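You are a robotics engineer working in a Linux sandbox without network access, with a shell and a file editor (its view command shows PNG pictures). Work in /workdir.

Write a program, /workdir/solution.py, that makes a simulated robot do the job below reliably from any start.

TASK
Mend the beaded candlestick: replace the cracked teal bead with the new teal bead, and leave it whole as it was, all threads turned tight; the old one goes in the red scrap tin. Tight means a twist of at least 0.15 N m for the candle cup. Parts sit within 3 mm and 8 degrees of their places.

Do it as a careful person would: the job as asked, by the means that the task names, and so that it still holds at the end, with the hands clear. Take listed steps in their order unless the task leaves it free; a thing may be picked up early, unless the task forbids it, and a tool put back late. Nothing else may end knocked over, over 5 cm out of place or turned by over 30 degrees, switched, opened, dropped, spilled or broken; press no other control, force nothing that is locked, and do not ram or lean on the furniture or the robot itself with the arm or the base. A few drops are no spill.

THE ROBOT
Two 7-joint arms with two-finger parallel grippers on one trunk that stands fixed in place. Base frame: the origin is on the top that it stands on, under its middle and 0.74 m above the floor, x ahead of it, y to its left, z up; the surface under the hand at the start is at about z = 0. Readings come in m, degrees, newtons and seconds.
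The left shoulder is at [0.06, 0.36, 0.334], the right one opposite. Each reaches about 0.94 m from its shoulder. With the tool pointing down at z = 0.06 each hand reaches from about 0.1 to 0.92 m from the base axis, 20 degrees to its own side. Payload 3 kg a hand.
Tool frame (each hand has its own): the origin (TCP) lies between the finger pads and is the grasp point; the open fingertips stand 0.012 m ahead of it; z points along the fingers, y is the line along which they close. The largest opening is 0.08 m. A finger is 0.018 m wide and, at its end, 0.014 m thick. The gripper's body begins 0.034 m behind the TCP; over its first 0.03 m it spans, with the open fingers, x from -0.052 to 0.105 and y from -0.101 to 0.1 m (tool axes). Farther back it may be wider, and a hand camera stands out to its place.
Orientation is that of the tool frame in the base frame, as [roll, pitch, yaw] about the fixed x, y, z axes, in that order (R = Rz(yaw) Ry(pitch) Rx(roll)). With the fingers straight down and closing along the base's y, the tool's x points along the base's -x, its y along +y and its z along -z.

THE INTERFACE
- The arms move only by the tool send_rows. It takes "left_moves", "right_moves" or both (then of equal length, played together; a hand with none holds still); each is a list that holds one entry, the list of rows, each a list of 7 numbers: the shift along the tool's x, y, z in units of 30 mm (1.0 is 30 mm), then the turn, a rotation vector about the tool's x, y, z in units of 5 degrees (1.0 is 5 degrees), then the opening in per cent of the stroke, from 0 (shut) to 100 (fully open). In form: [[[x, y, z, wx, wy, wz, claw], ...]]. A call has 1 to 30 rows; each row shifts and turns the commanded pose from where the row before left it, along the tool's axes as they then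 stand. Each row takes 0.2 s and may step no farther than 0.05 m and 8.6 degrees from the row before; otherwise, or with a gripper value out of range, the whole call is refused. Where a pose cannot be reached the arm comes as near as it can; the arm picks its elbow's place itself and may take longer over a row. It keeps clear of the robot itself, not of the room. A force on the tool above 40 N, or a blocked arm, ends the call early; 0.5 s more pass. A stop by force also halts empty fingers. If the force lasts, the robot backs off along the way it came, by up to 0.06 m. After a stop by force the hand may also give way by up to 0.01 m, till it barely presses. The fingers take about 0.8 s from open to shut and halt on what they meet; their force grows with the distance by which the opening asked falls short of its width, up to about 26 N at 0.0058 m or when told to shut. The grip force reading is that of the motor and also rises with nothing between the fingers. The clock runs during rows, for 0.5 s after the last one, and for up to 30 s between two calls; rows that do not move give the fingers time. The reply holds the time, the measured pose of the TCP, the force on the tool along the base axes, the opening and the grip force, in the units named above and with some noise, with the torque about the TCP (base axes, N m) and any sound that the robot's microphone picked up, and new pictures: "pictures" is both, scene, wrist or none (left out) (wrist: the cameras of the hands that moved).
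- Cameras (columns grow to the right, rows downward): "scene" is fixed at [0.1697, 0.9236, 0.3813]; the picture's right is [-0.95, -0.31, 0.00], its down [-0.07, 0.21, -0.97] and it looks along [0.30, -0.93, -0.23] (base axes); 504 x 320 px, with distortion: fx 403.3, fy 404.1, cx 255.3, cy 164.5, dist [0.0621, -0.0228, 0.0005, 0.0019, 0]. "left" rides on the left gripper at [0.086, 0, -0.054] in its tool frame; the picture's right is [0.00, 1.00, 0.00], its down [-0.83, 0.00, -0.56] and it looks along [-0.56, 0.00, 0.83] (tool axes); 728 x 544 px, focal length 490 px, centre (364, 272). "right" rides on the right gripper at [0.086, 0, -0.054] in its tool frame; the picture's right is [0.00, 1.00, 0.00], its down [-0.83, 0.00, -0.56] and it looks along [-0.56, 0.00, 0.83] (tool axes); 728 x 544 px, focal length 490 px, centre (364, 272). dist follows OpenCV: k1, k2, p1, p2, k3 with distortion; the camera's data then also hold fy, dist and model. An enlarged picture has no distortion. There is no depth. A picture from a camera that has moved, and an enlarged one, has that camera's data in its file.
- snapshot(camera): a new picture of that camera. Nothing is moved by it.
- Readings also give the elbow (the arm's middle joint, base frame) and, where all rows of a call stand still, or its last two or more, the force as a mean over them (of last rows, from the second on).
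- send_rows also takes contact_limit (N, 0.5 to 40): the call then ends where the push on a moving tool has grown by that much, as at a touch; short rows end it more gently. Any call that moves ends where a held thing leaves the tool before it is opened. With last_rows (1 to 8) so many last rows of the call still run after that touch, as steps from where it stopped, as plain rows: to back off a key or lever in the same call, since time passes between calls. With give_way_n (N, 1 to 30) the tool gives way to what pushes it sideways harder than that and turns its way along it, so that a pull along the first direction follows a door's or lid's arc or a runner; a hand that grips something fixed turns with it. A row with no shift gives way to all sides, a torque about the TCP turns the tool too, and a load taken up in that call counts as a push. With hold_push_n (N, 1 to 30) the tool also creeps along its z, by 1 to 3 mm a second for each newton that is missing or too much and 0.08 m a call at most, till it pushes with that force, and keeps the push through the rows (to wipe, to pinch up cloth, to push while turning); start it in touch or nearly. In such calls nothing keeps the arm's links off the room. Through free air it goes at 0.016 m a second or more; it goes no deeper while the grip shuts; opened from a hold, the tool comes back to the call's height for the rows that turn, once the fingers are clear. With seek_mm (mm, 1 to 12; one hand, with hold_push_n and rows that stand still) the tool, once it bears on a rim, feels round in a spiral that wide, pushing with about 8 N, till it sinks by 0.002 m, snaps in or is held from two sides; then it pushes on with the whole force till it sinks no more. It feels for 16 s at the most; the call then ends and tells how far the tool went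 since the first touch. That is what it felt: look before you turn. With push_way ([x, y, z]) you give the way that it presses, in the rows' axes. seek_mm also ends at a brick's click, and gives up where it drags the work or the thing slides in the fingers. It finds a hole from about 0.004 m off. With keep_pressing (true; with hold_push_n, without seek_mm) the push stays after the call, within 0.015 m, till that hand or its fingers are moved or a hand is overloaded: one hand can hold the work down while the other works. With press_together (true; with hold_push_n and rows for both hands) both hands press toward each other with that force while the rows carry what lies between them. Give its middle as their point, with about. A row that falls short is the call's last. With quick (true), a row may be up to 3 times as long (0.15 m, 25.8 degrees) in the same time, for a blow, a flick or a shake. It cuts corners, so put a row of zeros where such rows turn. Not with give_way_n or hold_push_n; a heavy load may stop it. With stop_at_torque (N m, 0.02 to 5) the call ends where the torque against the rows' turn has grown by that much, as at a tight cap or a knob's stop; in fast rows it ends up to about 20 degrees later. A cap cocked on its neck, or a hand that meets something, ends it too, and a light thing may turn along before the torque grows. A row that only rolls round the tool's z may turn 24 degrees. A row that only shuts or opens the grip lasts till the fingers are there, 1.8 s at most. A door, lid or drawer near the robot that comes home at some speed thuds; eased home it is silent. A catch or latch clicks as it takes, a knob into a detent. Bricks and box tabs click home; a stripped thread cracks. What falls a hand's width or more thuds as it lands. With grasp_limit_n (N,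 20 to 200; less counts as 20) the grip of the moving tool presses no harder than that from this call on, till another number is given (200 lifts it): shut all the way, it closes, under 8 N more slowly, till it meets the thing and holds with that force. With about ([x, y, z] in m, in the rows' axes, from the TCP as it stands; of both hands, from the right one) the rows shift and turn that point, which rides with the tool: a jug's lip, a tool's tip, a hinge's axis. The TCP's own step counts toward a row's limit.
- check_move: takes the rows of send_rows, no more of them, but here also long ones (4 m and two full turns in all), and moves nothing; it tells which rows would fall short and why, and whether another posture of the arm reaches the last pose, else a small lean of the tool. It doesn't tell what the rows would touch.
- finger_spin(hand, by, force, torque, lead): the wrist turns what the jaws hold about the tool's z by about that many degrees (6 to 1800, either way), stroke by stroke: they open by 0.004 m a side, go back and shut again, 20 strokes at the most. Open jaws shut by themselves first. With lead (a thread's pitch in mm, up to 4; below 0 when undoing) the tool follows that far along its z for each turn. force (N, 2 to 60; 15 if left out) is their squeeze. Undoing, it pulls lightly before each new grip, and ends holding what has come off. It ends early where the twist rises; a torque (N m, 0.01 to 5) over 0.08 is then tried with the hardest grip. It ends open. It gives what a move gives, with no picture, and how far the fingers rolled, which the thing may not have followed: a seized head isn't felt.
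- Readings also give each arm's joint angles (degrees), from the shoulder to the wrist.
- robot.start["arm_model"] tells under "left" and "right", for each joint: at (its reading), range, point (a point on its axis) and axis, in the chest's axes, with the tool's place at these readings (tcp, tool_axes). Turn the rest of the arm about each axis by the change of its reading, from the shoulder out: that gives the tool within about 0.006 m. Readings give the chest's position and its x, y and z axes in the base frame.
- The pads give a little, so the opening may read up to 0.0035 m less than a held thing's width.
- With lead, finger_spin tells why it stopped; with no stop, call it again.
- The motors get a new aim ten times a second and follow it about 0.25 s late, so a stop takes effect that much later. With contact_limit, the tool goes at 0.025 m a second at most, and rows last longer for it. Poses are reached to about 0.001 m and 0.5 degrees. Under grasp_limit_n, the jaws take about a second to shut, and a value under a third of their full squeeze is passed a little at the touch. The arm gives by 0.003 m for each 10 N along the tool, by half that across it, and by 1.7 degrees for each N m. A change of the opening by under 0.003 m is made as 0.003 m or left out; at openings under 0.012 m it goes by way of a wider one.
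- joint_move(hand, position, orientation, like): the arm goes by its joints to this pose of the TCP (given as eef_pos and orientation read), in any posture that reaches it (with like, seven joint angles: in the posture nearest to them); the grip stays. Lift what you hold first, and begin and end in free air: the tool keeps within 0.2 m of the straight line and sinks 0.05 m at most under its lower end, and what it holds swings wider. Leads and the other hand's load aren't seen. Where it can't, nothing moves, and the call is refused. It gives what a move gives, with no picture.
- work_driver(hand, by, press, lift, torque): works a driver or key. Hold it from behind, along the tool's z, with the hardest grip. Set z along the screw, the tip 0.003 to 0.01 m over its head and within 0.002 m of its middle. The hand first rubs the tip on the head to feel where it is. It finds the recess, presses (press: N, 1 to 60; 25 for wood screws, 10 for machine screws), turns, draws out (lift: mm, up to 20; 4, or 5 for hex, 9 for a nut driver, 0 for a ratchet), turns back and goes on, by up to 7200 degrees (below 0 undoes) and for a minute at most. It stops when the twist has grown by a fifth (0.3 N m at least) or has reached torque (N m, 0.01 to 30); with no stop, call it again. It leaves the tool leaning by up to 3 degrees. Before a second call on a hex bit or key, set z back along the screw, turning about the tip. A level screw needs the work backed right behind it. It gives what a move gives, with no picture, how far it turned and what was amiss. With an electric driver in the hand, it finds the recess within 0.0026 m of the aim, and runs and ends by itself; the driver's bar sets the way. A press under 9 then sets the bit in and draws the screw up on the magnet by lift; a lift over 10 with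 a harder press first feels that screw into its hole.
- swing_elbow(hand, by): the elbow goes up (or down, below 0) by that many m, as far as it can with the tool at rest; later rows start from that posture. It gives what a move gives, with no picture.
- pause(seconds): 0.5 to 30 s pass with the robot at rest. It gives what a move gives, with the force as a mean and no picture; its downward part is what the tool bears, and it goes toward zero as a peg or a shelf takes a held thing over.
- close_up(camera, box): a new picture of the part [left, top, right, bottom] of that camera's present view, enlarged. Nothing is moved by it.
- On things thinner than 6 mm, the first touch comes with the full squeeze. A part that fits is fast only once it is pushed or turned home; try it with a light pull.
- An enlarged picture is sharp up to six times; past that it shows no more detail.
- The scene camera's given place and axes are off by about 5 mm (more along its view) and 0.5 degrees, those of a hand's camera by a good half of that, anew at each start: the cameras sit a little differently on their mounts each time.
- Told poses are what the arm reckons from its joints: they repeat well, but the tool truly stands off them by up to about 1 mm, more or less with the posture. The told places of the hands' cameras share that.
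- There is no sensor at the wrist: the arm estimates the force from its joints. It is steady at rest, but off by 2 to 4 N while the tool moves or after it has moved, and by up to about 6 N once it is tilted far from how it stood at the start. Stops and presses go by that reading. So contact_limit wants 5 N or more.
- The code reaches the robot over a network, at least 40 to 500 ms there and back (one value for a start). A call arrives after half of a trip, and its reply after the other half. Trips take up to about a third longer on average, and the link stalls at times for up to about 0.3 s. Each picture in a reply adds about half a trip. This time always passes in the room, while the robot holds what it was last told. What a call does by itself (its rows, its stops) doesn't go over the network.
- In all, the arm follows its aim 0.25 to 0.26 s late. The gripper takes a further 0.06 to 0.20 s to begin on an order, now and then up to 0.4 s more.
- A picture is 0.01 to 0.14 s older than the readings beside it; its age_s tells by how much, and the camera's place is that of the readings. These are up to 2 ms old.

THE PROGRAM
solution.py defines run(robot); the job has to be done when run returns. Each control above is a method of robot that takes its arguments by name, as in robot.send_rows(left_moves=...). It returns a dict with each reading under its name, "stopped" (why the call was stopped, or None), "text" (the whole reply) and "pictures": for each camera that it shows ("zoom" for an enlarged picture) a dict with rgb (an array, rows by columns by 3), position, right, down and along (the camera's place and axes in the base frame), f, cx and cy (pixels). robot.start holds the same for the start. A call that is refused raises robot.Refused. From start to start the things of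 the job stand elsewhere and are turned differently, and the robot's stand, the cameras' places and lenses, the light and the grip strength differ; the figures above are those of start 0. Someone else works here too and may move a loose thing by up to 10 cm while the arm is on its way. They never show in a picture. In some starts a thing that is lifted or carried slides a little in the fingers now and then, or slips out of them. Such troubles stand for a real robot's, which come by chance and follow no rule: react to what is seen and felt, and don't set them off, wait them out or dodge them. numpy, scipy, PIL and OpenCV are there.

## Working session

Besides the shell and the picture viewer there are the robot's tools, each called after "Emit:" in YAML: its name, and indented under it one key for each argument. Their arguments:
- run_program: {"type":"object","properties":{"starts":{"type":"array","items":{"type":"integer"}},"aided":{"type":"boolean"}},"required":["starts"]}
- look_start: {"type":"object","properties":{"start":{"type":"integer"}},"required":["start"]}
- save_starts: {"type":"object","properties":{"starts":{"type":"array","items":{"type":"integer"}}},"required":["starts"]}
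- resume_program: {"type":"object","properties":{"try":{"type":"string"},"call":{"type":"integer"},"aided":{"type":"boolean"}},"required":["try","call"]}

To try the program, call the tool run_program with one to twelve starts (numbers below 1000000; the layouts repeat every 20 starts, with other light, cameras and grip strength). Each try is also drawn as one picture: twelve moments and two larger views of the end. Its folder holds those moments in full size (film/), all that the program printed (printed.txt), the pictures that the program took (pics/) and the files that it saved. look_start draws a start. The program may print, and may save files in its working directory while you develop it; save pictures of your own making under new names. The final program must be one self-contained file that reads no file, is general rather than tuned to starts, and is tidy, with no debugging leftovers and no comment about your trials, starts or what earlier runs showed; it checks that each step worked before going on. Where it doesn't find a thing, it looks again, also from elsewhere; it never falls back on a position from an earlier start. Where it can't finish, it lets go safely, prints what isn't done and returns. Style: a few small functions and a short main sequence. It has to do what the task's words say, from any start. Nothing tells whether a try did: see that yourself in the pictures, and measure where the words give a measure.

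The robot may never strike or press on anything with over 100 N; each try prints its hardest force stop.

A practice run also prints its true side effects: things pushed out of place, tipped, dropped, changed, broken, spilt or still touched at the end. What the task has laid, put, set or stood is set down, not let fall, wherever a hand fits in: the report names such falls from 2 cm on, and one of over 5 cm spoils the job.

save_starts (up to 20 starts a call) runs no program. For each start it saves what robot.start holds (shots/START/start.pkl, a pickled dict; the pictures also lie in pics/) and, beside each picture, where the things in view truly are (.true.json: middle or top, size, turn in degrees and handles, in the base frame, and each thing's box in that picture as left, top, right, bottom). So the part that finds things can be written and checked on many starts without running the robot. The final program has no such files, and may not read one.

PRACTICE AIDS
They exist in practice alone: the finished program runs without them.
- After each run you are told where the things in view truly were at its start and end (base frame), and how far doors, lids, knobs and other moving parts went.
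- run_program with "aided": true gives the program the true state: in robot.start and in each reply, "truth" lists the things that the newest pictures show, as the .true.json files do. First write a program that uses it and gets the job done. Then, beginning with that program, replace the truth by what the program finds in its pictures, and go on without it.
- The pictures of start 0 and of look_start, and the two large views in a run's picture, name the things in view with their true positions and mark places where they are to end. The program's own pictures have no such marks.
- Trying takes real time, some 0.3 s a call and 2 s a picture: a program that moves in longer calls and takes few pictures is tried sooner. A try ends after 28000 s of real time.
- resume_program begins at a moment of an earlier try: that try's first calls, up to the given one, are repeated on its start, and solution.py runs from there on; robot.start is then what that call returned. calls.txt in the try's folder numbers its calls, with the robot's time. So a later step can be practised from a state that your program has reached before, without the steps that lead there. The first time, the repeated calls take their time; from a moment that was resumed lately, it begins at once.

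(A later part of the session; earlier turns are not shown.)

View /workdir/pics/wr.png

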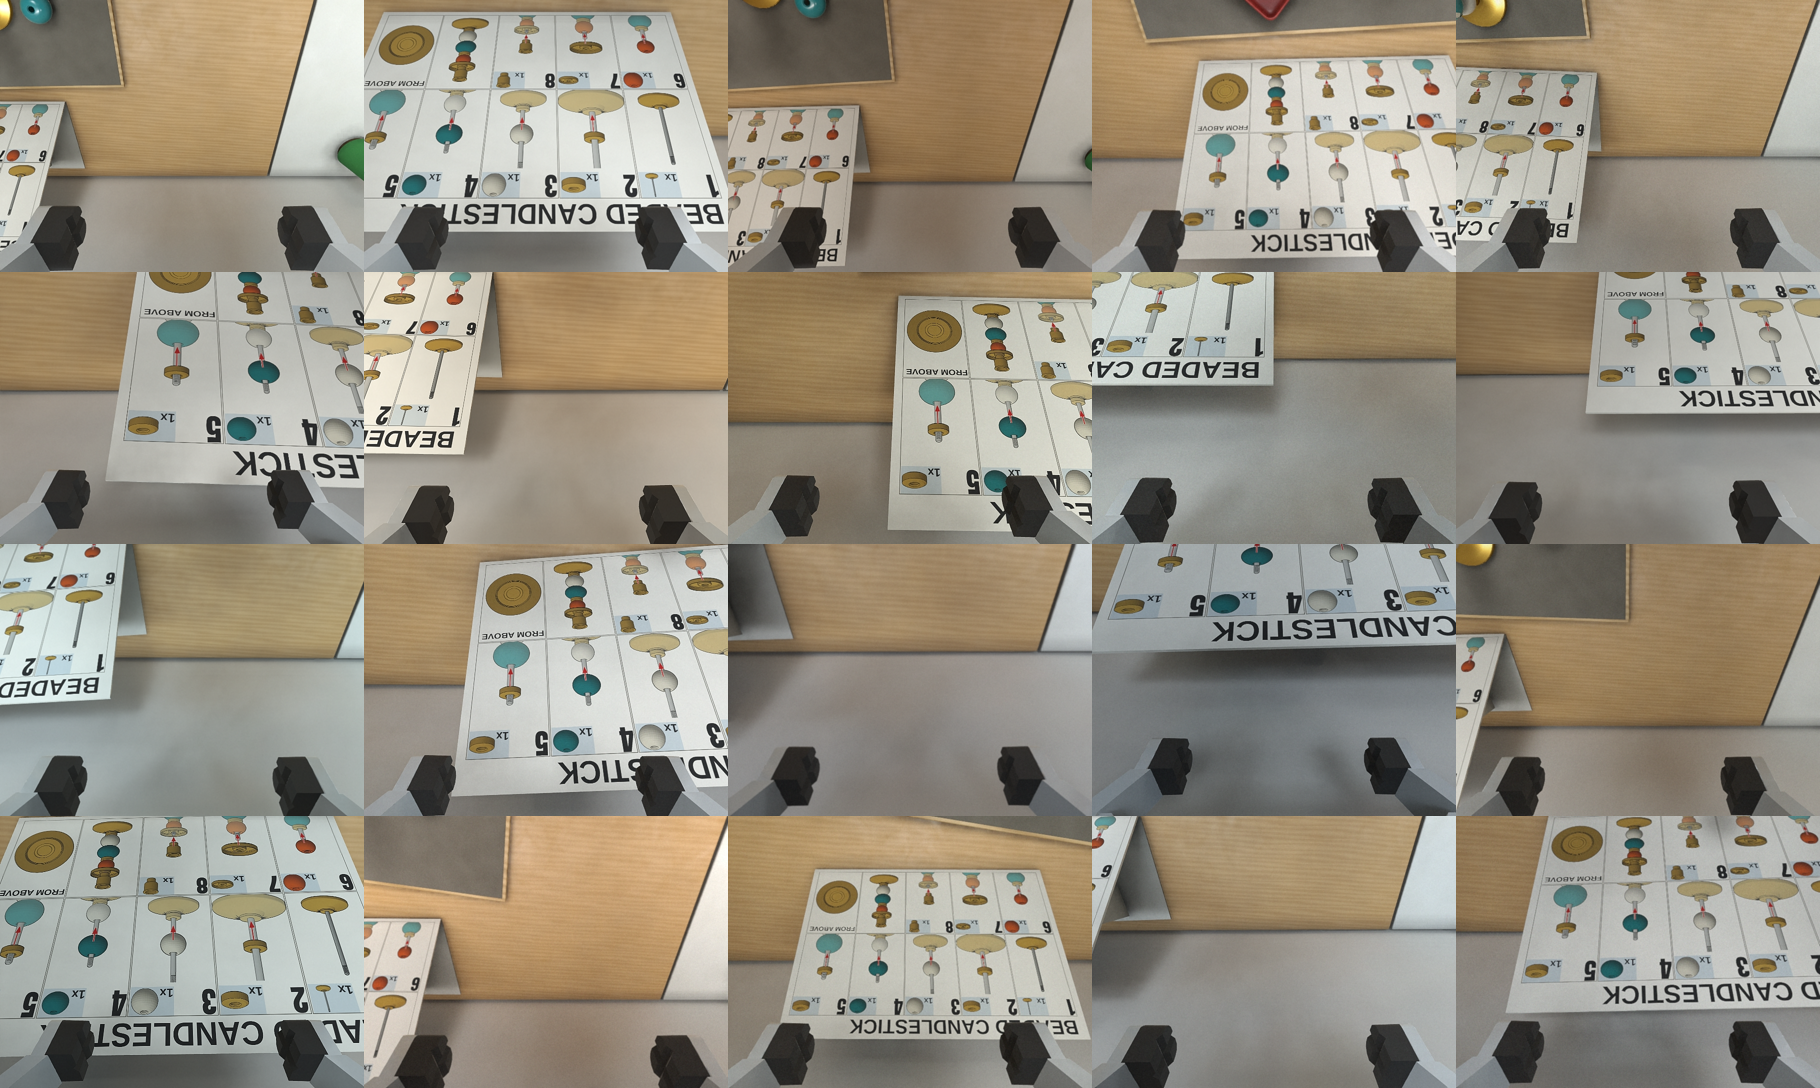

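```bash
mkdir -p /workdir/dev && cd /workdir/dev && cat > base.py <<'EOF'
import pickle
import numpy as np
from scipy.spatial.transform import Rotation as Rot

def tool_axes(heading, tilt=0.0):
    """Camera on the side `heading` (deg); fingers swung toward that side by tilt."""
    return Rot.from_euler('ZY', [heading, -tilt], degrees=True).as_matrix() @ np.diag([1., -1., -1.])

LOG = []
class Arm:
    def __init__(s, robot, name):
        s.robot, s.name = robot, name
        s.note(robot.start)
        s.claw = 100.0 if s.opening > 0.078 else 0.0
    def note(s, r):
        n = s.name
        s.r = r
        s.p = np.array(r[n + '_eef_pos'])
        s.R = Rot.from_euler('xyz', r[n + '_orientation'], degrees=True).as_matrix()
        s.q = np.array(r[n + '_joint angles'])
        s.opening = r[n + '_opening']
        s.force = np.array(r[n + '_force'])
        s.torque = np.array(r[n + '_wrist_torque'])
        return r
    def show(s, tag=''):
        r = s.r; n = s.name
        print(tag, n, 't=%.1f' % r['time_s'], np.round(s.p * 1000, 1), r[n + '_orientation'], 'F', s.force, 'T', s.torque, 'op', s.opening, r[n + '_finger_force'], 'q', s.q, 'stop', r['stopped'])
    def rows_to(s, p, R, step=0.03, turn=7.0, n=None):
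        dp = np.array(p) - s.p
        w = Rot.from_matrix(s.R.T @ R).as_rotvec()
        if n is None:
            n = max(1, int(np.ceil(np.linalg.norm(dp) / step)), int(np.ceil(np.degrees(np.linalg.norm(w)) / turn)))
        rows = []
        for i in range(n):
            Ri = s.R @ Rot.from_rotvec(w * i / n).as_matrix()
            rows.append([*(Ri.T @ dp / n / 0.03), *(np.degrees(w) / n / 5), s.claw])
        return rows
    def send(s, rows, **kw):
        for i in range(0, len(rows), 30):
            r = s.note(s.robot.send_rows(**{s.name + '_moves': [[[float(v) for v in row] for row in rows[i:i + 30]]]}, **kw))
            if r['stopped']:
                break
        return r
    def go(s, p, R=None, step=0.03, turn=7.0, **kw):
        return s.send(s.rows_to(p, s.R if R is None else R, step, turn), **kw)
    def jump(s, p, R, like=None):
        kw = {} if like is None else {'like': [float(v) for v in like]}
        return s.note(s.robot.joint_move(hand=s.name, position=[float(v) for v in p], orientation=[float(v) for v in Rot.from_matrix(R).as_euler('xyz', degrees=True)], **kw))
    def grip(s, claw, **kw):
        s.claw = claw
        return s.send([[0, 0, 0, 0, 0, 0, claw]], **kw)
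    def snap(s, tag='', cam=None):
        r = s.robot.snapshot(camera=cam or s.name)
        pic = r['pictures'][cam or s.name]
        LOG.append(dict(tag=tag, pic=pic, p=s.p.copy(), R=s.R.copy(), truth=r.get('truth')))
        return r

def save_log():
    pickle.dump(LOG, open('log.pkl', 'wb'))

def truth(r, name):
    t = r['truth']
    t = t['things'] if isinstance(t, dict) else t
    return [x for x in t if x['name'] == name]
EOF
cat > e1.py <<'EOF'
def run(robot):
    print(type(robot.start['truth']), str(robot.start['truth'])[:600])
    R, L = Arm(robot, 'right'), Arm(robot, 'left')
    c = np.array([0.336, 0.146, 0.0])
    L.go([0.35, 0.55, 0.45]); L.show('park')
    R.go([0.40, 0.0, 0.45]); R.show()
    for h in (200, 235, 270, 300, 330, 360, 390, 420):
        try:
            r = robot.check_move(right_moves=[[[0,0,0,0,0,0,100]]])
        except Exception as e:
            print(e)
        break
    print(r['text'])
    r = R.jump([0.36, 0.12, 0.50], tool_axes(60, 34), like=[60, 0, 0, 90, 0, 120, -180]); print(r['text'])
    r = R.snap('survey'); print(r.keys()); print(r['text'])
    R.go(c + [0, 0, 0.26], tool_axes(60, 0)); R.show()
    R.snap('above')
    R.go(c + [0, 0, 0.23], tool_axes(60, 0)); R.show()
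    R.snap('above2')
    d = np.array([np.cos(np.radians(60)), np.sin(np.radians(60)), 0])
    R.go(c - 0.10 * d + [0, 0, 0.26], tool_axes(60, 50)); R.show()
    R.go(c - 0.10 * d + [0, 0, 0.12], tool_axes(60, 80)); R.show()
    R.snap('side')
    R.snap('scene', 'scene')
    r = robot.close_up(camera='scene', box=[240, 100, 400, 280])
    print({k: v for k, v in r['pictures']['zoom'].items() if k != 'rgb'}, r['pictures']['zoom']['rgb'].shape)
    save_log()
EOF
cat base.py e1.py > ../solution.py
```

```text
(no output)
```

Emit:
run_program:
  starts: [0]
  aided: true

```text
start 0: the program ran to its end; ended at 19 s after 14 calls; force stops 0; side effects: none; picture: runs/003_start0/film.png
truly, at the start (base frame, m): candlestick foot middle [0.336, 0.146, 0.093], turned -118.0 degrees; brass spacer middle [0.336, 0.146, 0.041], turned -118.0 degrees; large white bead middle [0.336, 0.146, 0.064], turned -118.0 degrees; new teal bead middle [0.32, 0.331, 0.03], turned -97.0 degrees; brass spacer middle [0.336, 0.146, 0.123], turned -118.0 degrees; large orange bead middle [0.336, 0.146, 0.142], turned -118.0 degrees; drip pan middle [0.336, 0.146, 0.161], turned -118.0 degrees; candle cup middle [0.336, 0.146, 0.183], turned -118.0 degrees; cracked teal bead middle [0.336, 0.146, 0.1], turned -118.0 degrees; candlestick leaflet middle [0.618, 0.148, 0.133], turned -91.0 degrees; red scrap tin middle [0.336, -0.054, 0.026], turned -97.0 degrees; repair board middle [0.321, 0.16, 0.012], turned -97.0 degrees
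truly, at the end (base frame, m): candlestick foot middle [0.336, 0.146, 0.093], turned -118.0 degrees; brass spacer middle [0.336, 0.146, 0.041], turned -118.0 degrees; large white bead middle [0.336, 0.146, 0.064], turned -118.0 degrees; new teal bead middle [0.32, 0.331, 0.03], turned -97.0 degrees; brass spacer middle [0.336, 0.146, 0.123], turned -118.0 degrees; large orange bead middle [0.336, 0.146, 0.142], turned -118.0 degrees; drip pan middle [0.336, 0.146, 0.161], turned -118.0 degrees; candle cup middle [0.336, 0.146, 0.183], turned -118.0 degrees; cracked teal bead middle [0.336, 0.146, 0.1], turned -118.0 degrees; red scrap tin middle [0.336, -0.054, 0.026], turned -97.0 degrees; repair board middle [0.321, 0.16, 0.012], turned -97.0 degrees; candlestick leaflet middle [0.618, 0.148, 0.133], turned -91.0 degrees
{'name': 'brass spacer', 'centre': [0.336, 0.146, 0.041], 'size': [0.026, 0.026, 0.01], 'yaw': -118.0, 'tilt': 0, 'foot_top_z': [0.036, 0.046]}, {'name': 'large white bead', 'centre': [0.336, 0.146, 0.064], 'size': [0.042, 0.042, 0.036], 'yaw': -118.0, 'tilt': 0, 'foot_top_z': [0.046, 0.082]}, {'name': 'new teal bead', 'centre': [0.32, 0.331, 0.03], 'size': [0.048, 0.048, 0.036], 'yaw': -97.0, 'tilt': 0, 'foot_top_z': [0.012, 0.048]}, {'name': 'br
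park left t=1.8 [349.2 550.3 450. ] [-179.9, 0.1, -180.0] F [ 1.4  0.  -1.3] T [0.04 0.09 0.02] op 0.0801 0.1 q [-14.7 -40.3 -13.9 137.2  -8.8  82.3 -24.2] stop None
 right t=3.5 [400.2  -0.  449.4] [180.0, 0.2, -180.0] F [-0.5 -0.1  2.7] T [ 0.04 -0.06 -0.02] op 0.0801 0.0 q [ 35.9 -12.4   9.7 114.9   2.   77.2  44.9] stop None
every row is in reach
time_s: 9.4
left_eef_pos: [0.3494, 0.55, 0.4497]
left_orientation: [-180.0, 0.0, -180.0]
left_force: [1.0, 0.0, -0.9]
left_wrist_torque: [-0.01, 0.04, 0.03]
left_opening: 0.0801
left_finger_force: 0.0
left_joint angles: [-14.7, -40.2, -13.8, 137.2, -8.9, 82.3, -24.1]
left_elbow: [-0.083, 0.343, 0.627]
right_eef_pos: [0.36, 0.1199, 0.5003]
right_orientation: [-180.0, -34.1, 59.9]
right_force: [0.5, -1.1, 1.1]
right_wrist_torque: [0.14, 0.04, -0.01]
right_opening: 0.0801
right_finger_force: 0.0
right_joint angles: [96.3, -21.0, -34.5, 124.2, -18.5, 40.0, -169.1]
right_elbow: [0.112, -0.4041, 0.653]
chest position: [0.0, 0.0001, 0.334]
chest axes: [[1.0, 0.0, 0.0], [0.0, 1.0, 0.0], [0.0, 0.0, 1.0]]
dict_keys(['stopped', 'text', 'taken', 'truth', 'pictures'])
taken
 right t=11.8 [336.2 146.  259.8] [-179.9, -0.1, 60.0] F [-0.2 -0.8  2.6] T [0.08 0.02 0.02] op 0.0801 0.0 q [ 100.    11.9  -40.1  117.8    9.7   53.3 -185.3] stop None
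 right t=12.7 [335.6 145.5 229.7] [-179.9, 0.1, 60.1] F [ 1.5 -1.2  0.6] T [0.08 0.19 0.08] op 0.0801 0.0 q [  98.3   14.7  -38.3  119.2   12.    49.9 -186.9] stop None
 right t=17.7 [284.9  59.  260.5] [179.3, -50.1, 60.6] F [ 3.5 -1.   0.7] T [0.17 0.43 0.27] op 0.0801 0.0 q [ -58.9   26.   111.6  149.1 -130.5   15.5  -70.7] stop None
 right t=19.0 [286.   59.4 192.9] [179.8, -64.5, 60.2] F [1.5 1.  1.8] T [0.01 0.28 0.14] op 0.0801 0.0 q [ -40.6   57.3   85.   156.6 -164.1   45.5  -69.9] stop None
{'position': array([0.1697, 0.9236, 0.3813]), 'right': array([-0.9505, -0.3109,  0.    ]), 'down': array([-0.07  ,  0.214 , -0.9743]), 'along': array([ 0.3029, -0.926 , -0.2252]), 'f': 719.0, 'cx': 137.8, 'cy': 114.5, 'age_s': 0.03} (319, 504, 3)
```

```bash
cd /workdir; ls -R runs/003_start0; cat runs/003_start0/calls.txt | cut -c1-200; head -c 1500 runs/003_start0/printed.txt
```

```text
runs/003_start0:
calls.txt
film
film.png
log.pkl
pics
printed.txt
solution.py

runs/003_start0/film:
00_0s.png
01_0s.png
02_9s.png
03_9s.png
04_9s.png
05_18s.png
06_18s.png
07_19s.png
08_19s.png
09_19s.png
10_19s.png
11_19s.png

runs/003_start0/pics:
000_left.json
000_left.png
000_right.json
000_right.png
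000_scene.json
000_scene.png
006_right.json
006_right.png
008_right.json
008_right.png
010_right.json
010_right.png
014_right.json
014_right.png
015_scene.json
015_scene.png
016_zoom.json
016_zoom.png
1 1.8 s send_rows
2 3.5 s send_rows
3 3.6 s check_move
4 9.4 s joint_move
5 9.4 s snapshot
6 11.8 s send_rows
7 11.9 s snapshot
8 12.7 s send_rows
9 12.7 s snapshot
10 17.7 s send_rows
11 19.0 s send_rows
12 19.0 s snapshot
13 19.1 s snapshot
14 19.2 s close_up
<class 'list'> [{'name': 'candlestick foot', 'centre': [0.336, 0.146, 0.093], 'size': [0.09, 0.09, 0.163], 'yaw': -118.0, 'tilt': 0, 'foot_top_z': [0.012, 0.175]}, {'name': 'brass spacer', 'centre': [0.336, 0.146, 0.041], 'size': [0.026, 0.026, 0.01], 'yaw': -118.0, 'tilt': 0, 'foot_top_z': [0.036, 0.046]}, {'name': 'large white bead', 'centre': [0.336, 0.146, 0.064], 'size': [0.042, 0.042, 0.036], 'yaw': -118.0, 'tilt': 0, 'foot_top_z': [0.046, 0.082]}, {'name': 'new teal bead', 'centre': [0.32, 0.331, 0.03], 'size': [0.048, 0.048, 0.036], 'yaw': -97.0, 'tilt': 0, 'foot_top_z': [0.012, 0.048]}, {'name': 'br
park left t=1.8 [349.2 550.3 450. ] [-179.9, 0.1, -180.0] F [ 1.4  0.  -1.3] T [0.04 0.09 0.02] op 0.0801 0.1 q [-14.7 -40.3 -13.9 137.2  -8.8  82.3 -24.2] stop None
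 right t=3.5 [400.2  -0.  449.4] [180.0, 0.2, -180.0] F [-0.5 -0.1  2.7] T [ 0.04 -0.06 -0.02] op 0.0801 0.0 q [ 35.9 -12.4   9.7 114.9   2.   77.2  44.9] stop None
every row is in reach
time_s: 9.4
left_eef_pos: [0.3494, 0.55, 0.4497]
left_orientation: [-180.0, 0.0, -180.0]
left_force: [1.0, 0.0, -0.9]
left_wrist_torque: [-0.01, 0.04, 0.03]
left_opening: 0.0801
left_finger_force: 0.0
left_joint angles: [-14.7, -40.2, -13.8, 137.2, -8.9, 82.3, -24.1]
left_elbow: [-0.083, 0.343, 0.627]
right_eef_pos: [0.36, 0.1199, 0.5003]
right_orientation: [-180.0, -34.1, 59.9]
right_force: [0.5, -1.1, 1.1]
right_wrist_torque: [0.14, 0.04, -0.01]
right_opening: 0.0801
right_finger_force: 0.0
right_joint angles: [96.3, -21.0,
```

View /workdir/runs/003_start0/film.png

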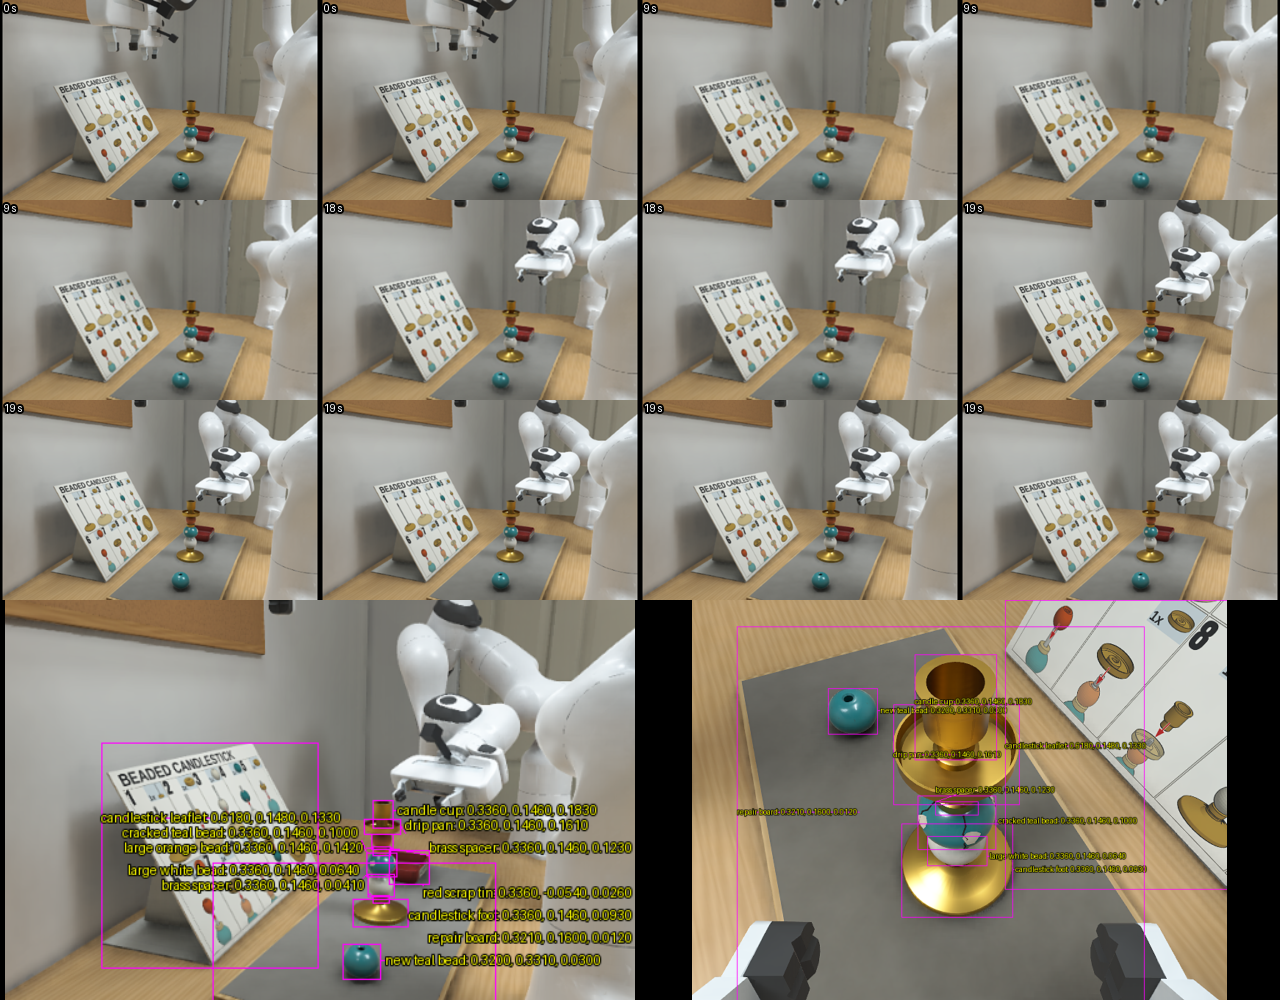

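```bash
cd /workdir; python3 -c "
from PIL import Image
W=Image.new('RGB',(728*2,544*2))
for j,n in enumerate(['006','008','010','014']):
    W.paste(Image.open(f'runs/003_start0/pics/{n}_right.png'),((j%2)*728,(j//2)*544))
W.save('pics/m.png')
a=Image.open('runs/003_start0/pics/016_zoom.png'); a.resize((a.width*3,a.height*3),Image.LANCZOS).save('pics/z.png')
"
```

```text
(no output)
```

View /workdir/pics/m.png

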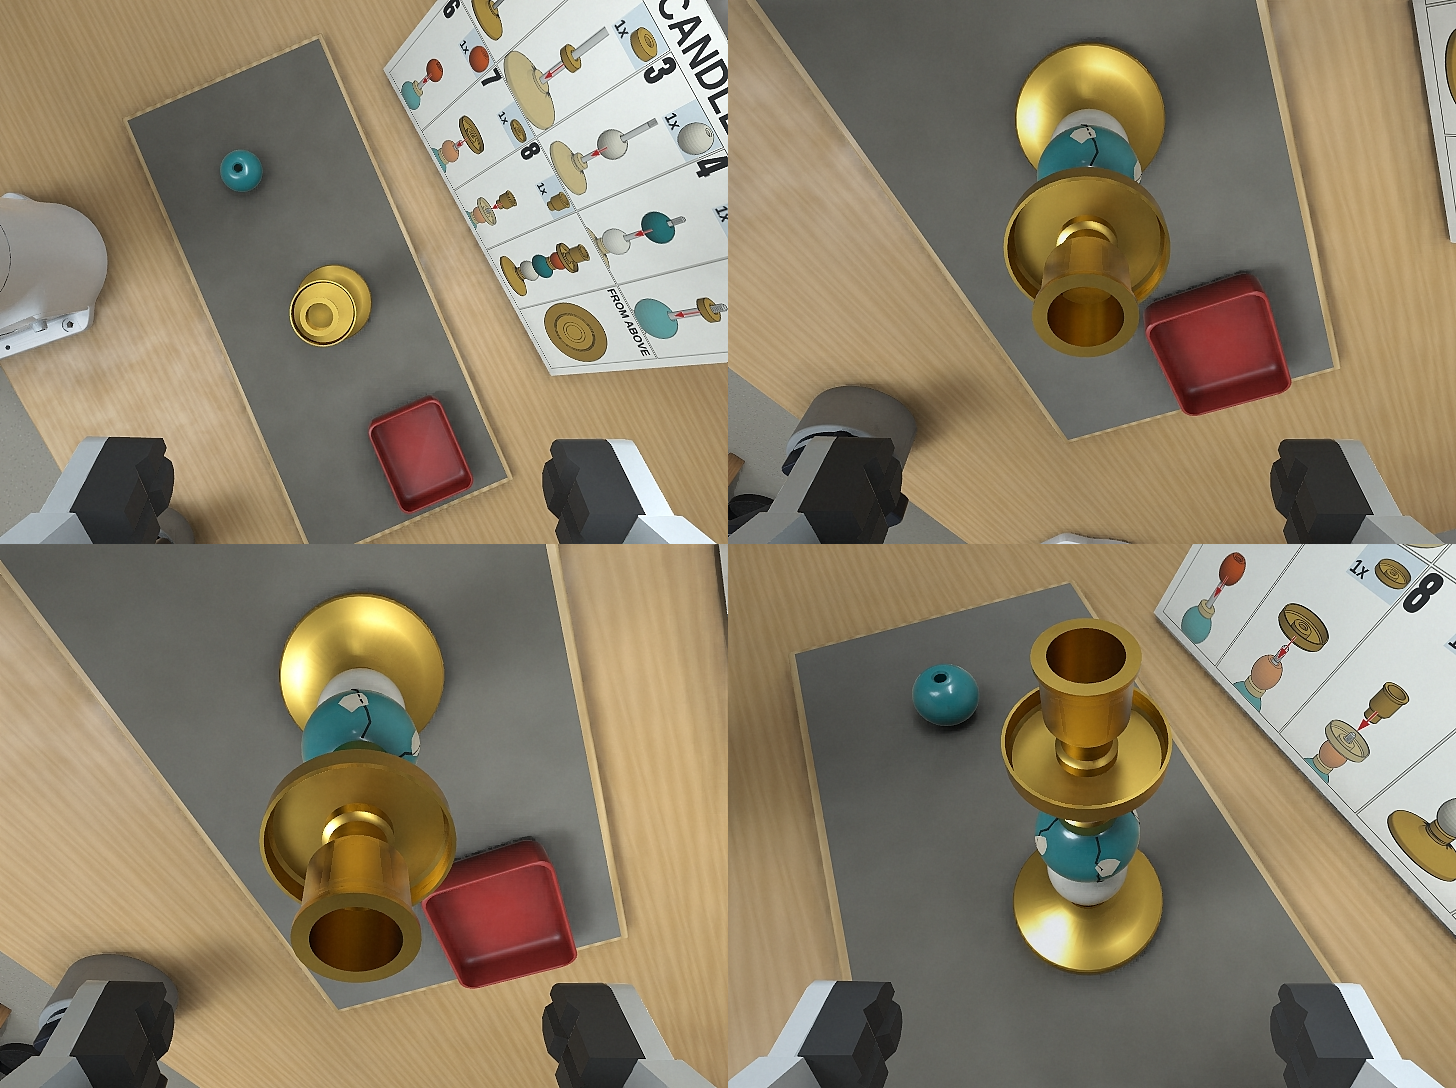

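View /workdir/pics/z.png

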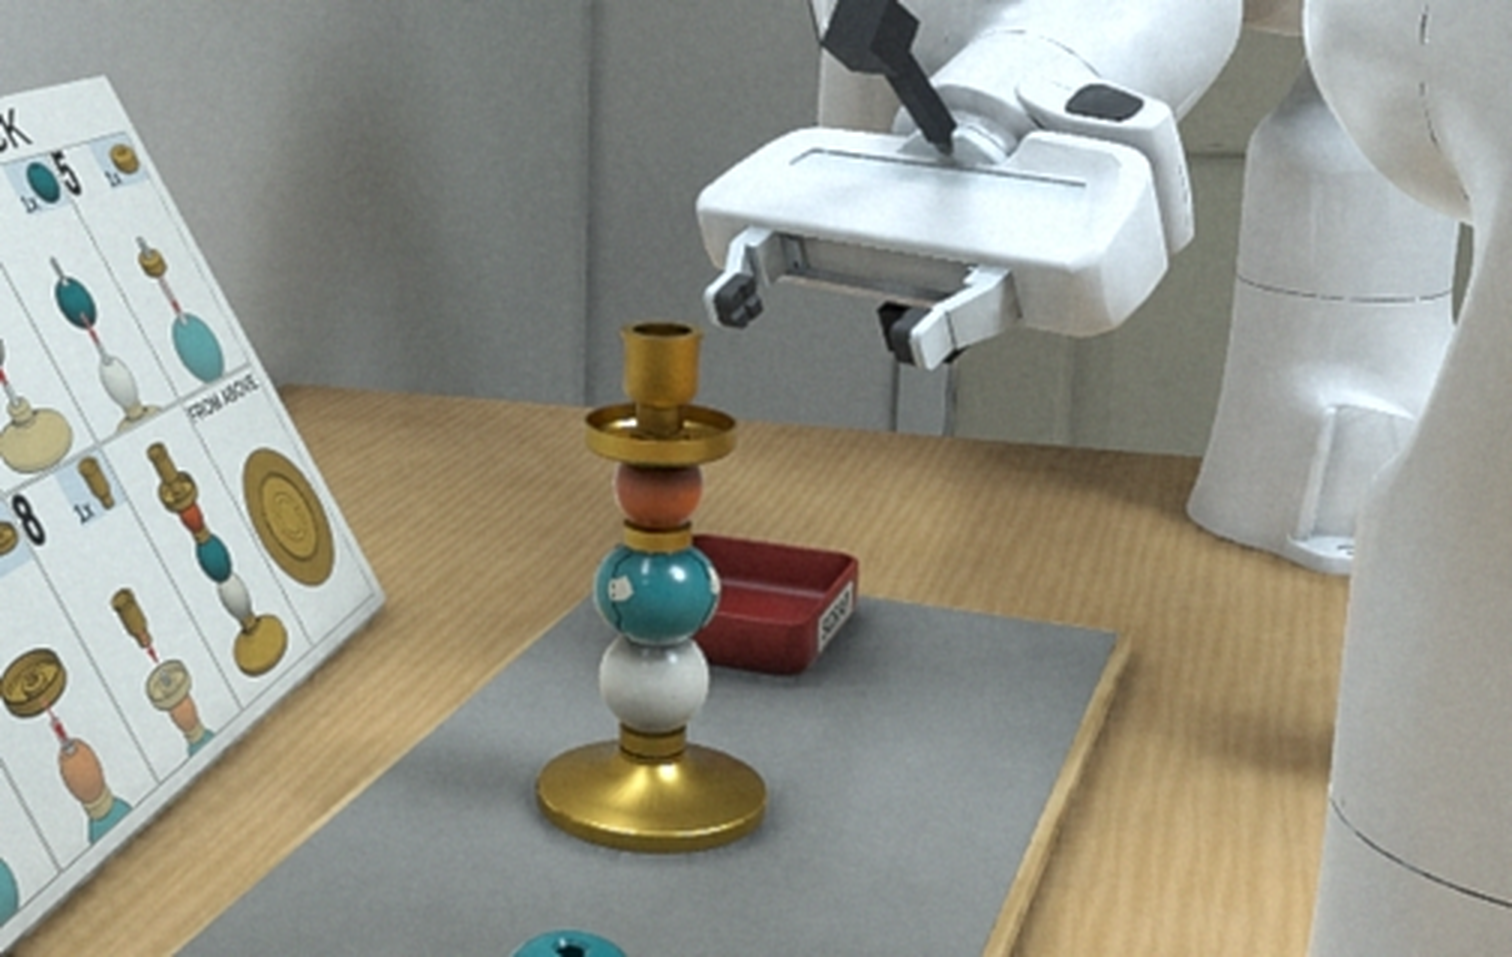

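```bash
cd /workdir/dev && cat > kin.py <<'EOF'
import pickle, numpy as np
from scipy.spatial.transform import Rotation as Rot
from base import tool_axes
class Kin:
    def __init__(s, start, name):
        m = start['arm_model'][name]
        s.at = np.array(m['at']); s.rng = np.array(m['range'])
        s.pt = np.array(m['point']) + start['chest position']; s.ax = np.array(m['axis']); s.ax /= np.linalg.norm(s.ax, axis=1)[:, None]
        s.tcp = np.array(m['tcp']) + start['chest position']; s.R0 = np.array(m['tool_axes']).T
    def fk(s, q):
        R = np.eye(3); t = np.zeros(3); P = []; A = []
        Rs = Rot.from_rotvec(s.ax * np.radians(q - s.at)[:, None]).as_matrix()
        for i in range(7):
            P.append(R @ s.pt[i] + t); A.append(R @ s.ax[i])
            t = t + R @ (s.pt[i] - Rs[i] @ s.pt[i]); R = R @ Rs[i]
        return R @ s.tcp + t, R @ s.R0, np.array(P), np.array(A)
    def ik(s, p, R, q, it=60, center=0.0):
        q = np.array(q, float)
        mid = s.rng.mean(1); half = (s.rng[:, 1] - s.rng[:, 0]) / 2
        for k in range(it):
            pp, RR, P, A = s.fk(q)
            e = np.r_[p - pp, 0.3 * Rot.from_matrix(R @ RR.T).as_rotvec()]
            J = np.vstack([np.cross(A, pp - P).T, 0.3 * A.T])
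            Ji = J.T @ np.linalg.inv(J @ J.T + 1e-4 * np.eye(6))
            dq = Ji @ e
            if center and k < it - 8:
                lo = np.radians(q - s.rng[:, 0]); hi = np.radians(s.rng[:, 1] - q)
                g = np.exp(-lo / 0.2) - np.exp(-hi / 0.2)
                dq += (np.eye(7) - Ji @ J) @ g * center
            dq *= min(1, 0.3 / max(abs(dq).max(), 1e-9))
            q = np.clip(q + np.degrees(dq), s.rng[:, 0], s.rng[:, 1])
        return q, np.linalg.norm(e), min((q - s.rng[:, 0]).min(), (s.rng[:, 1] - q).min())
if __name__ == '__main__':
    st = pickle.load(open('../shots/0/start.pkl', 'rb'))
    K = Kin(st, 'right')
    print(K.fk(np.array([-40.6, 57.3, 85., 156.6, -164.1, 45.5, -69.9]))[:2])
    rs = np.random.RandomState(0)
    for name in ('right', 'left'):
      K = Kin(st, name)
      for p in ([0.336, 0.146, 0.10], [0.2, 0.0, 0.10], [0.33, 0.33, 0.03]):
        print(name, p)
        for h in range(-180, 180, 30):
            best = None
            for k in range(8):
                q0 = rs.uniform(K.rng[:, 0], K.rng[:, 1]); q0[3] = 110; q0[1] = 20; q0[0] = 50 if name == 'right' else 30; q0[2] = rs.uniform(-60, 60)
                q, e, m = K.ik(np.array(p), tool_axes(h, 55), q0, 70, 1.0)
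                if e < 1e-3 and (best is None or m > best[0]): best = (m, q, K.fk(q)[2][3])
            print('  ', h, None if best is None else (round(best[0]), np.round(best[1]), np.round(best[2], 2)))
EOF
python3 kin.py
```

```text
(array([0.28597553, 0.0591747 , 0.19275659]), array([[ 0.21350974,  0.86564152,  0.45285661],
       [ 0.37401227, -0.50065881,  0.7806773 ],
       [ 0.90251341,  0.00269195, -0.43065559]]))
right [0.336, 0.146, 0.1]
   -180 (53, array([45., 46.,  5., 90., 35., 87., 33.]), array([ 0.26, -0.16,  0.5 ]))
   -150 (42, array([ 55.,  57.,  -2.,  68.,  21., 107.,  19.]), array([ 0.24, -0.11,  0.44]))
   -120 (36, array([ 61.,  63.,  -0.,  56.,   1., 116.,   1.]), array([ 0.21, -0.08,  0.4 ]))
   -90 (42, array([ 69.,  57.,  -1.,  67., -18., 108., -19.]), array([ 0.17, -0.07,  0.43]))
   -60 (49, array([ 56.,  50.,  23.,  87., -50.,  98., -24.]), array([ 0.2 , -0.1 ,  0.48]))
   -30 (62, array([ 65.,  37.,  12., 108., -63.,  75., -34.]), array([ 0.15, -0.12,  0.54]))
   0 (51, array([ 75.,  28.,  -3., 123., -85.,  50., -36.]), array([ 0.12, -0.15,  0.57]))
   30 (39, array([  68.,   24.,   -2.,  129., -125.,   35.,  -26.]), array([ 0.14, -0.17,  0.59]))
   60 (6, array([ -15.,   64.,   67.,  133., -158.,   41.,  -76.]), array([ 0.37, -0.36,  0.44]))
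   90 (33, array([ 24.,  29.,  34., 126., 131.,  23.,  12.]), array([ 0.24, -0.23,  0.58]))
   120 (50, array([ 53.,  27.,  -2., 124.,  90.,  50.,  35.]), array([ 0.19, -0.19,  0.58]))
   150 (64, array([ 42.,  35.,   6., 110.,  57.,  66.,  38.]), array([ 0.24, -0.19,  0.54]))
right [0.2, 0.0, 0.1]
   -180 (42, array([112.,  41., -61., 132.,  65.,  97.,   5.]), array([ 0.04, -0.11,  0.54]))
   -150 (51, array([ 84.,  29., -27., 123.,  32.,  87.,   5.]), array([ 0.12, -0.15,  0.57]))
   -120 (56, array([ 82.,  31., -17., 118.,  11.,  89.,  -3.]), array([ 0.11, -0.14,  0.57]))
   -90 (56, array([ 33.,  39.,  44., 118., -30.,  94.,   9.]), array([ 0.23, -0.18,  0.54]))
   -60 (48, array([ 44.,  31.,  40., 126., -44.,  89.,  -5.]), array([ 0.18, -0.17,  0.57]))
   -30 (37, array([ 20.,  45.,  68., 137., -76., 100.,  -8.]), array([ 0.26, -0.2 ,  0.54]))
   0 (22, array([ 41.,  15.,  46., 152., -87.,  66., -20.]), array([ 0.13, -0.22,  0.62]))
   30 (13, array([ 103.,    6.,  -22.,  161., -120.,   45.,  -14.]), array([ 0.07, -0.25,  0.64]))
   60 None
   90 (11, array([ 43.,   4.,  19., 163., 146.,  43.,   8.]), array([ 0.11, -0.27,  0.64]))
   120 (20, array([ -25.,   60.,   49.,  144., -127.,  -13., -161.]), array([ 0.36, -0.43,  0.45]))
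   150 (27, array([112.,  28., -62., 147.,  81.,  82.,  16.]), array([ 0.06, -0.16,  0.59]))
right [0.33, 0.33, 0.03]
   -180 None
   -150 None
   -120 None
   -90 None
   -60 None
   -30 (11, array([ 86.,  88., -17.,  26., -33.,  90., -61.]), array([ 0.11, -0.04,  0.26]))
   0 (39, array([ 74.,  60.,   6.,  77., -77.,  61., -51.]), array([ 0.14, -0.06,  0.42]))
   30 (46, array([  75.,   53.,   -3.,   90., -103.,   33.,  -45.]), array([ 0.15, -0.07,  0.46]))
   60 (15, array([  40.,   59.,   31.,   90., -149.,   26.,  -51.]), array([ 0.27, -0.13,  0.44]))
   90 (35, array([ 58.,  54.,  14.,  87., 129.,  17.,  27.]), array([ 0.21, -0.09,  0.45]))
   120 (44, array([55., 55., 10., 87., 83., 38., 49.]), array([ 0.22, -0.1 ,  0.45]))
   150 (33, array([54., 66.,  5., 66., 57., 67., 54.]), array([ 0.24, -0.09,  0.39]))
left [0.336, 0.146, 0.1]
   -180 (44, array([ 53.,  25., -27., 130.,  30.,  84.,   4.]), array([0.21, 0.22, 0.59]))
   -150 (36, array([ 85.,  40., -65., 138.,  63.,  96.,   1.]), array([0.15, 0.14, 0.55]))
   -120 (21, array([ 30.,  10., -13., 153.,  68.,  62.,  18.]), array([0.19, 0.31, 0.63]))
   -90 (11, array([-27.,   6.,  46., 163., 100.,  48.,  15.]), array([0.16, 0.35, 0.64]))
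   -60 (8, array([ -92.,   86.,   51.,  163., -156.,   24., -145.]), array([0.11, 0.68, 0.3 ]))
   -30 None
   0 (7, array([  38.,    1.,   14.,  167., -121.,   48.,  -13.]), array([0.12, 0.29, 0.65]))
   30 (16, array([ 35.,   7.,  23., 158., -83.,  58., -17.]), array([0.14, 0.27, 0.64]))
   60 (28, array([ 26.,  16.,  31., 146., -58.,  72., -15.]), array([0.18, 0.25, 0.62]))
   90 (39, array([ 31.,  22.,  22., 135., -37.,  80., -10.]), array([0.21, 0.24, 0.6 ]))
   120 (47, array([ 20.,  27.,  25., 127., -21.,  85.,   1.]), array([0.24, 0.26, 0.58]))
   150 (49, array([ 65.,  29., -30., 125.,  15.,  86.,  -8.]), array([0.19, 0.18, 0.58]))
left [0.2, 0.0, 0.1]
   -180 (41, array([100.,  31., -49., 133.,  58.,  88.,   9.]), array([0.08, 0.14, 0.58]))
   -150 (28, array([119.,  37., -69., 146.,  86.,  90.,  16.]), array([0.02, 0.14, 0.57]))
   -120 (20, array([ -25.,   60.,   49.,  144., -127.,  -13., -161.]), array([0.36, 0.43, 0.45]))
   -90 (11, array([ 24.,   5.,  37., 163., 147.,  42.,   6.]), array([0.12, 0.28, 0.64]))
   -60 None
   -30 (13, array([  66.,    5.,   15.,  161., -120.,   48.,  -16.]), array([0.09, 0.25, 0.64]))
   0 (22, array([ 36.,  17.,  51., 152., -87.,  68., -19.]), array([0.14, 0.23, 0.62]))
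   30 (36, array([ 30.,  32.,  57., 138., -69.,  88., -11.]), array([0.2 , 0.2 , 0.58]))
   60 (50, array([ 24.,  47.,  61., 124., -56., 102.,   4.]), array([0.27, 0.19, 0.52]))
   90 (56, array([ 30.,  41.,  47., 118., -32.,  96.,  11.]), array([0.25, 0.18, 0.54]))
   120 (56, array([ 85.,  31., -20., 118.,  12.,  89.,  -4.]), array([0.11, 0.13, 0.56]))
   150 (51, array([ 79.,  28., -22., 123.,  30.,  86.,   7.]), array([0.13, 0.15, 0.58]))
left [0.33, 0.33, 0.03]
   -180 (38, array([ 65.,  50., -53., 136.,  38.,  83., -29.]), array([0.23, 0.14, 0.5 ]))
   -150 (34, array([ 33.,  33., -35., 140.,  39.,  75.,  -9.]), array([0.28, 0.27, 0.56]))
   -120 (27, array([ 31.,  32., -41., 147.,  59.,  76.,  -5.]), array([0.28, 0.29, 0.57]))
   -90 (17, array([ 41.,  36., -53., 157.,  85.,  83.,  -3.]), array([0.27, 0.26, 0.56]))
   -60 (21, array([ -98.,   66.,   32.,  150., -137.,  -12., -177.]), array([0.06, 0.68, 0.4 ]))
   -30 (9, array([-142.,   88.,   24.,  162., -155.,   16., -180.]), array([-0.17,  0.58,  0.27]))
   0 (3, array([ 121.,   60.,  -45.,  171., -153.,   41.,   73.]), array([-0.05,  0.07,  0.44]))
   30 (12, array([ 114.,   56.,  -57.,  162., -131.,   14.,   52.]), array([0.  , 0.07, 0.48]))
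   60 (11, array([ 24.,  19.,   8., 163., -90.,  58.,   2.]), array([0.22, 0.28, 0.61]))
   90 (22, array([-39.,  48.,  60., 152., -81.,  94.,   7.]), array([0.31, 0.47, 0.51]))
   120 (31, array([-34.,  42.,  51., 143., -58.,  85.,  12.]), array([0.3 , 0.44, 0.54]))
   150 (34, array([ -2.,  28.,  14., 140., -21.,  69.,   2.]), array([0.28, 0.35, 0.57]))
```

```bash
cd /workdir/dev && cat >> base.py <<'EOF'

def tr(r, *names):
    t = r.get('truth') or []
    print('    truth:', ' | '.join('%s %s y%s t%s' % (x['name'], x['centre'], x['yaw'], x.get('tilt')) for x in t if 'centre' in x and any(n in x['name'] for n in names)))
EOF
cat > e2.py <<'EOF'
def run(robot):
    R, L = Arm(robot, 'right'), Arm(robot, 'left')
    c = np.array([0.336, 0.146, 0.0])
    L.go([0.35, 0.55, 0.45])
    R.go([0.40, 0.0, 0.40])
    R.go(c + [0, 0, 0.26], tool_axes(240, 0)); R.show()
    R.grip(60)
    R.go(c + [0, 0, 0.192], tool_axes(240, 0), step=0.015); R.show()
    R.go(c + [0, 0, 0.192], tool_axes(240, 0), step=0.015); R.show()
    r = R.grip(0); print(r['text'])
    R.send([[0, 0, 0, 0, 0, 0, 0]] * 4); R.show('held')
    for i in range(8):
        r = R.send([[0, 0, 0, 0, 0, -0.2, 0]] * 2 + [[0, 0, 0, 0, 0, 0, 0]] * 2, pictures='scene' if i in (3, 7) else 'none'); R.show('turn')
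        tr(r, 'foot', 'cup', 'pan', 'cracked')
    r = R.send([[0, 0, 0, 0, 0, -1, 0]] * 6 + [[0, 0, 0, 0, 0, 0, 0]] * 2, pictures='both'); R.show('turn')
    tr(r, 'foot', 'cup', 'pan', 'cracked')
    print(r['text'])
    save_log()
EOF
cat base.py e2.py > ../solution.py
```

```text
(no output)
```

Emit:
run_program:
  starts: [0]
  aided: true

```text
start 0: the program ran to its end; ended at 26 s after 17 calls; force stops 0; side effects: candle cup is still touched; picture: runs/004_start0/film.png
truly, at the start (base frame, m): candlestick foot middle [0.336, 0.146, 0.093], turned -118.0 degrees; brass spacer middle [0.336, 0.146, 0.041], turned -118.0 degrees; large white bead middle [0.336, 0.146, 0.064], turned -118.0 degrees; new teal bead middle [0.32, 0.331, 0.03], turned -97.0 degrees; brass spacer middle [0.336, 0.146, 0.123], turned -118.0 degrees; large orange bead middle [0.336, 0.146, 0.142], turned -118.0 degrees; drip pan middle [0.336, 0.146, 0.161], turned -118.0 degrees; candle cup middle [0.336, 0.146, 0.183], turned -118.0 degrees; cracked teal bead middle [0.336, 0.146, 0.1], turned -118.0 degrees; candlestick leaflet middle [0.618, 0.148, 0.133], turned -91.0 degrees; red scrap tin middle [0.336, -0.054, 0.026], turned -97.0 degrees; repair board middle [0.321, 0.16, 0.012], turned -97.0 degrees
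truly, at the end (base frame, m): candlestick foot middle [0.337, 0.146, 0.093], turned -115.0 degrees; brass spacer middle [0.337, 0.146, 0.041], turned -115.0 degrees; large white bead middle [0.337, 0.146, 0.064], turned -115.0 degrees; new teal bead middle [0.32, 0.331, 0.03], turned -97.0 degrees; brass spacer middle [0.337, 0.146, 0.123], turned -114.0 degrees; large orange bead middle [0.337, 0.146, 0.142], turned -114.0 degrees; drip pan middle [0.337, 0.146, 0.161], turned -114.0 degrees; candle cup middle [0.337, 0.146, 0.183], turned -73.0 degrees; cracked teal bead middle [0.337, 0.146, 0.1], turned -115.0 degrees; repair board middle [0.321, 0.16, 0.012], turned -97.0 degrees; red scrap tin middle [0.336, -0.054, 0.026], turned -97.0 degrees; candlestick leaflet middle [0.618, 0.148, 0.133], turned -91.0 degrees
.093] y-115.0 t0 | drip pan [0.337, 0.146, 0.161] y-115.0 t0 | candle cup [0.337, 0.146, 0.183] y-109.0 t0 | cracked teal bead [0.337, 0.146, 0.1] y-115.0 t0
turn right t=20.7 [336.  145.8 192.1] [180.0, 0.3, -108.2] F [ 0.2 -1.4  0.3] T [ 0.17  0.06 -0.03] op 0.0288 26.1 q [ 43.1  15.8  18.7 121.   -7.1  43.9  -5.6] stop None
    truth: candlestick foot [0.337, 0.146, 0.093] y-115.0 t0 | drip pan [0.337, 0.146, 0.161] y-115.0 t0 | candle cup [0.337, 0.146, 0.183] y-107.0 t0 | cracked teal bead [0.337, 0.146, 0.1] y-115.0 t0
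turn right t=22.1 [336.  145.8 192.1] [180.0, 0.3, -106.0] F [-1.2 -1.4  0.1] T [ 0.22 -0.1   0.01] op 0.0288 26.1 q [ 42.8  15.8  19.  121.   -7.2  43.9  -7.6] stop None
    truth: candlestick foot [0.337, 0.146, 0.093] y-115.0 t0 | drip pan [0.337, 0.146, 0.161] y-114.0 t0 | candle cup [0.337, 0.146, 0.183] y-104.0 t0 | cracked teal bead [0.337, 0.146, 0.1] y-115.0 t0
turn right t=23.4 [336.  145.7 192.1] [-180.0, 0.3, -104.3] F [-0.9 -2.2 -0.8] T [ 0.34 -0.09  0.08] op 0.0288 26.9 q [ 42.5  15.8  19.2 121.   -7.3  43.9  -9.4] stop None
    truth: candlestick foot [0.337, 0.146, 0.093] y-115.0 t0 | drip pan [0.337, 0.146, 0.161] y-114.0 t0 | candle cup [0.337, 0.146, 0.183] y-103.0 t0 | cracked teal bead [0.337, 0.146, 0.1] y-115.0 t0
turn right t=25.6 [336.1 145.8 192.2] [-180.0, 0.3, -74.3] F [-0.2 -1.   2.3] T [ 0.16 -0.12  0.03] op 0.0288 25.6 q [ 38.5  16.3  23.4 120.9  -8.9  44.2 -38.3] stop None
    truth: candlestick foot [0.337, 0.146, 0.093] y-115.0 t0 | drip pan [0.337, 0.146, 0.161] y-114.0 t0 | candle cup [0.337, 0.146, 0.183] y-73.0 t0 | cracked teal bead [0.337, 0.146, 0.1] y-115.0 t0
time_s: 25.6
left_eef_pos: [0.3494, 0.5501, 0.4497]
left_orientation: [-180.0, 0.0, -180.0]
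left_force: [1.4, -0.2, -1.0]
left_mean force: [1.41, -0.14, -1.04]
left_wrist_torque: [0.03, 0.13, 0.03]
left_opening: 0.0801
left_finger_force: 0.0
left_joint angles: [-14.7, -40.2, -13.8, 137.2, -8.9, 82.3, -24.1]
left_elbow: [-0.083, 0.343, 0.627]
right_eef_pos: [0.3361, 0.1458, 0.1922]
right_orientation: [-180.0, 0.3, -74.3]
right_force: [-0.2, -1.0, 2.3]
right_mean force: [-0.05, -1.05, 2.41]
right_wrist_torque: [0.16, -0.12, 0.03]
right_opening: 0.0288
right_finger_force: 25.6
right_joint angles: [38.5, 16.3, 23.4, 120.9, -8.9, 44.2, -38.3]
right_elbow: [0.166, -0.2337, 0.6158]
right joints allow a turn about the tool's z of: [160.0, -200.0]
chest position: [0.0, 0.0001, 0.334]
chest axes: [[1.0, 0.0, 0.0], [0.0, 1.0, 0.0], [0.0, 0.0, 1.0]]
```

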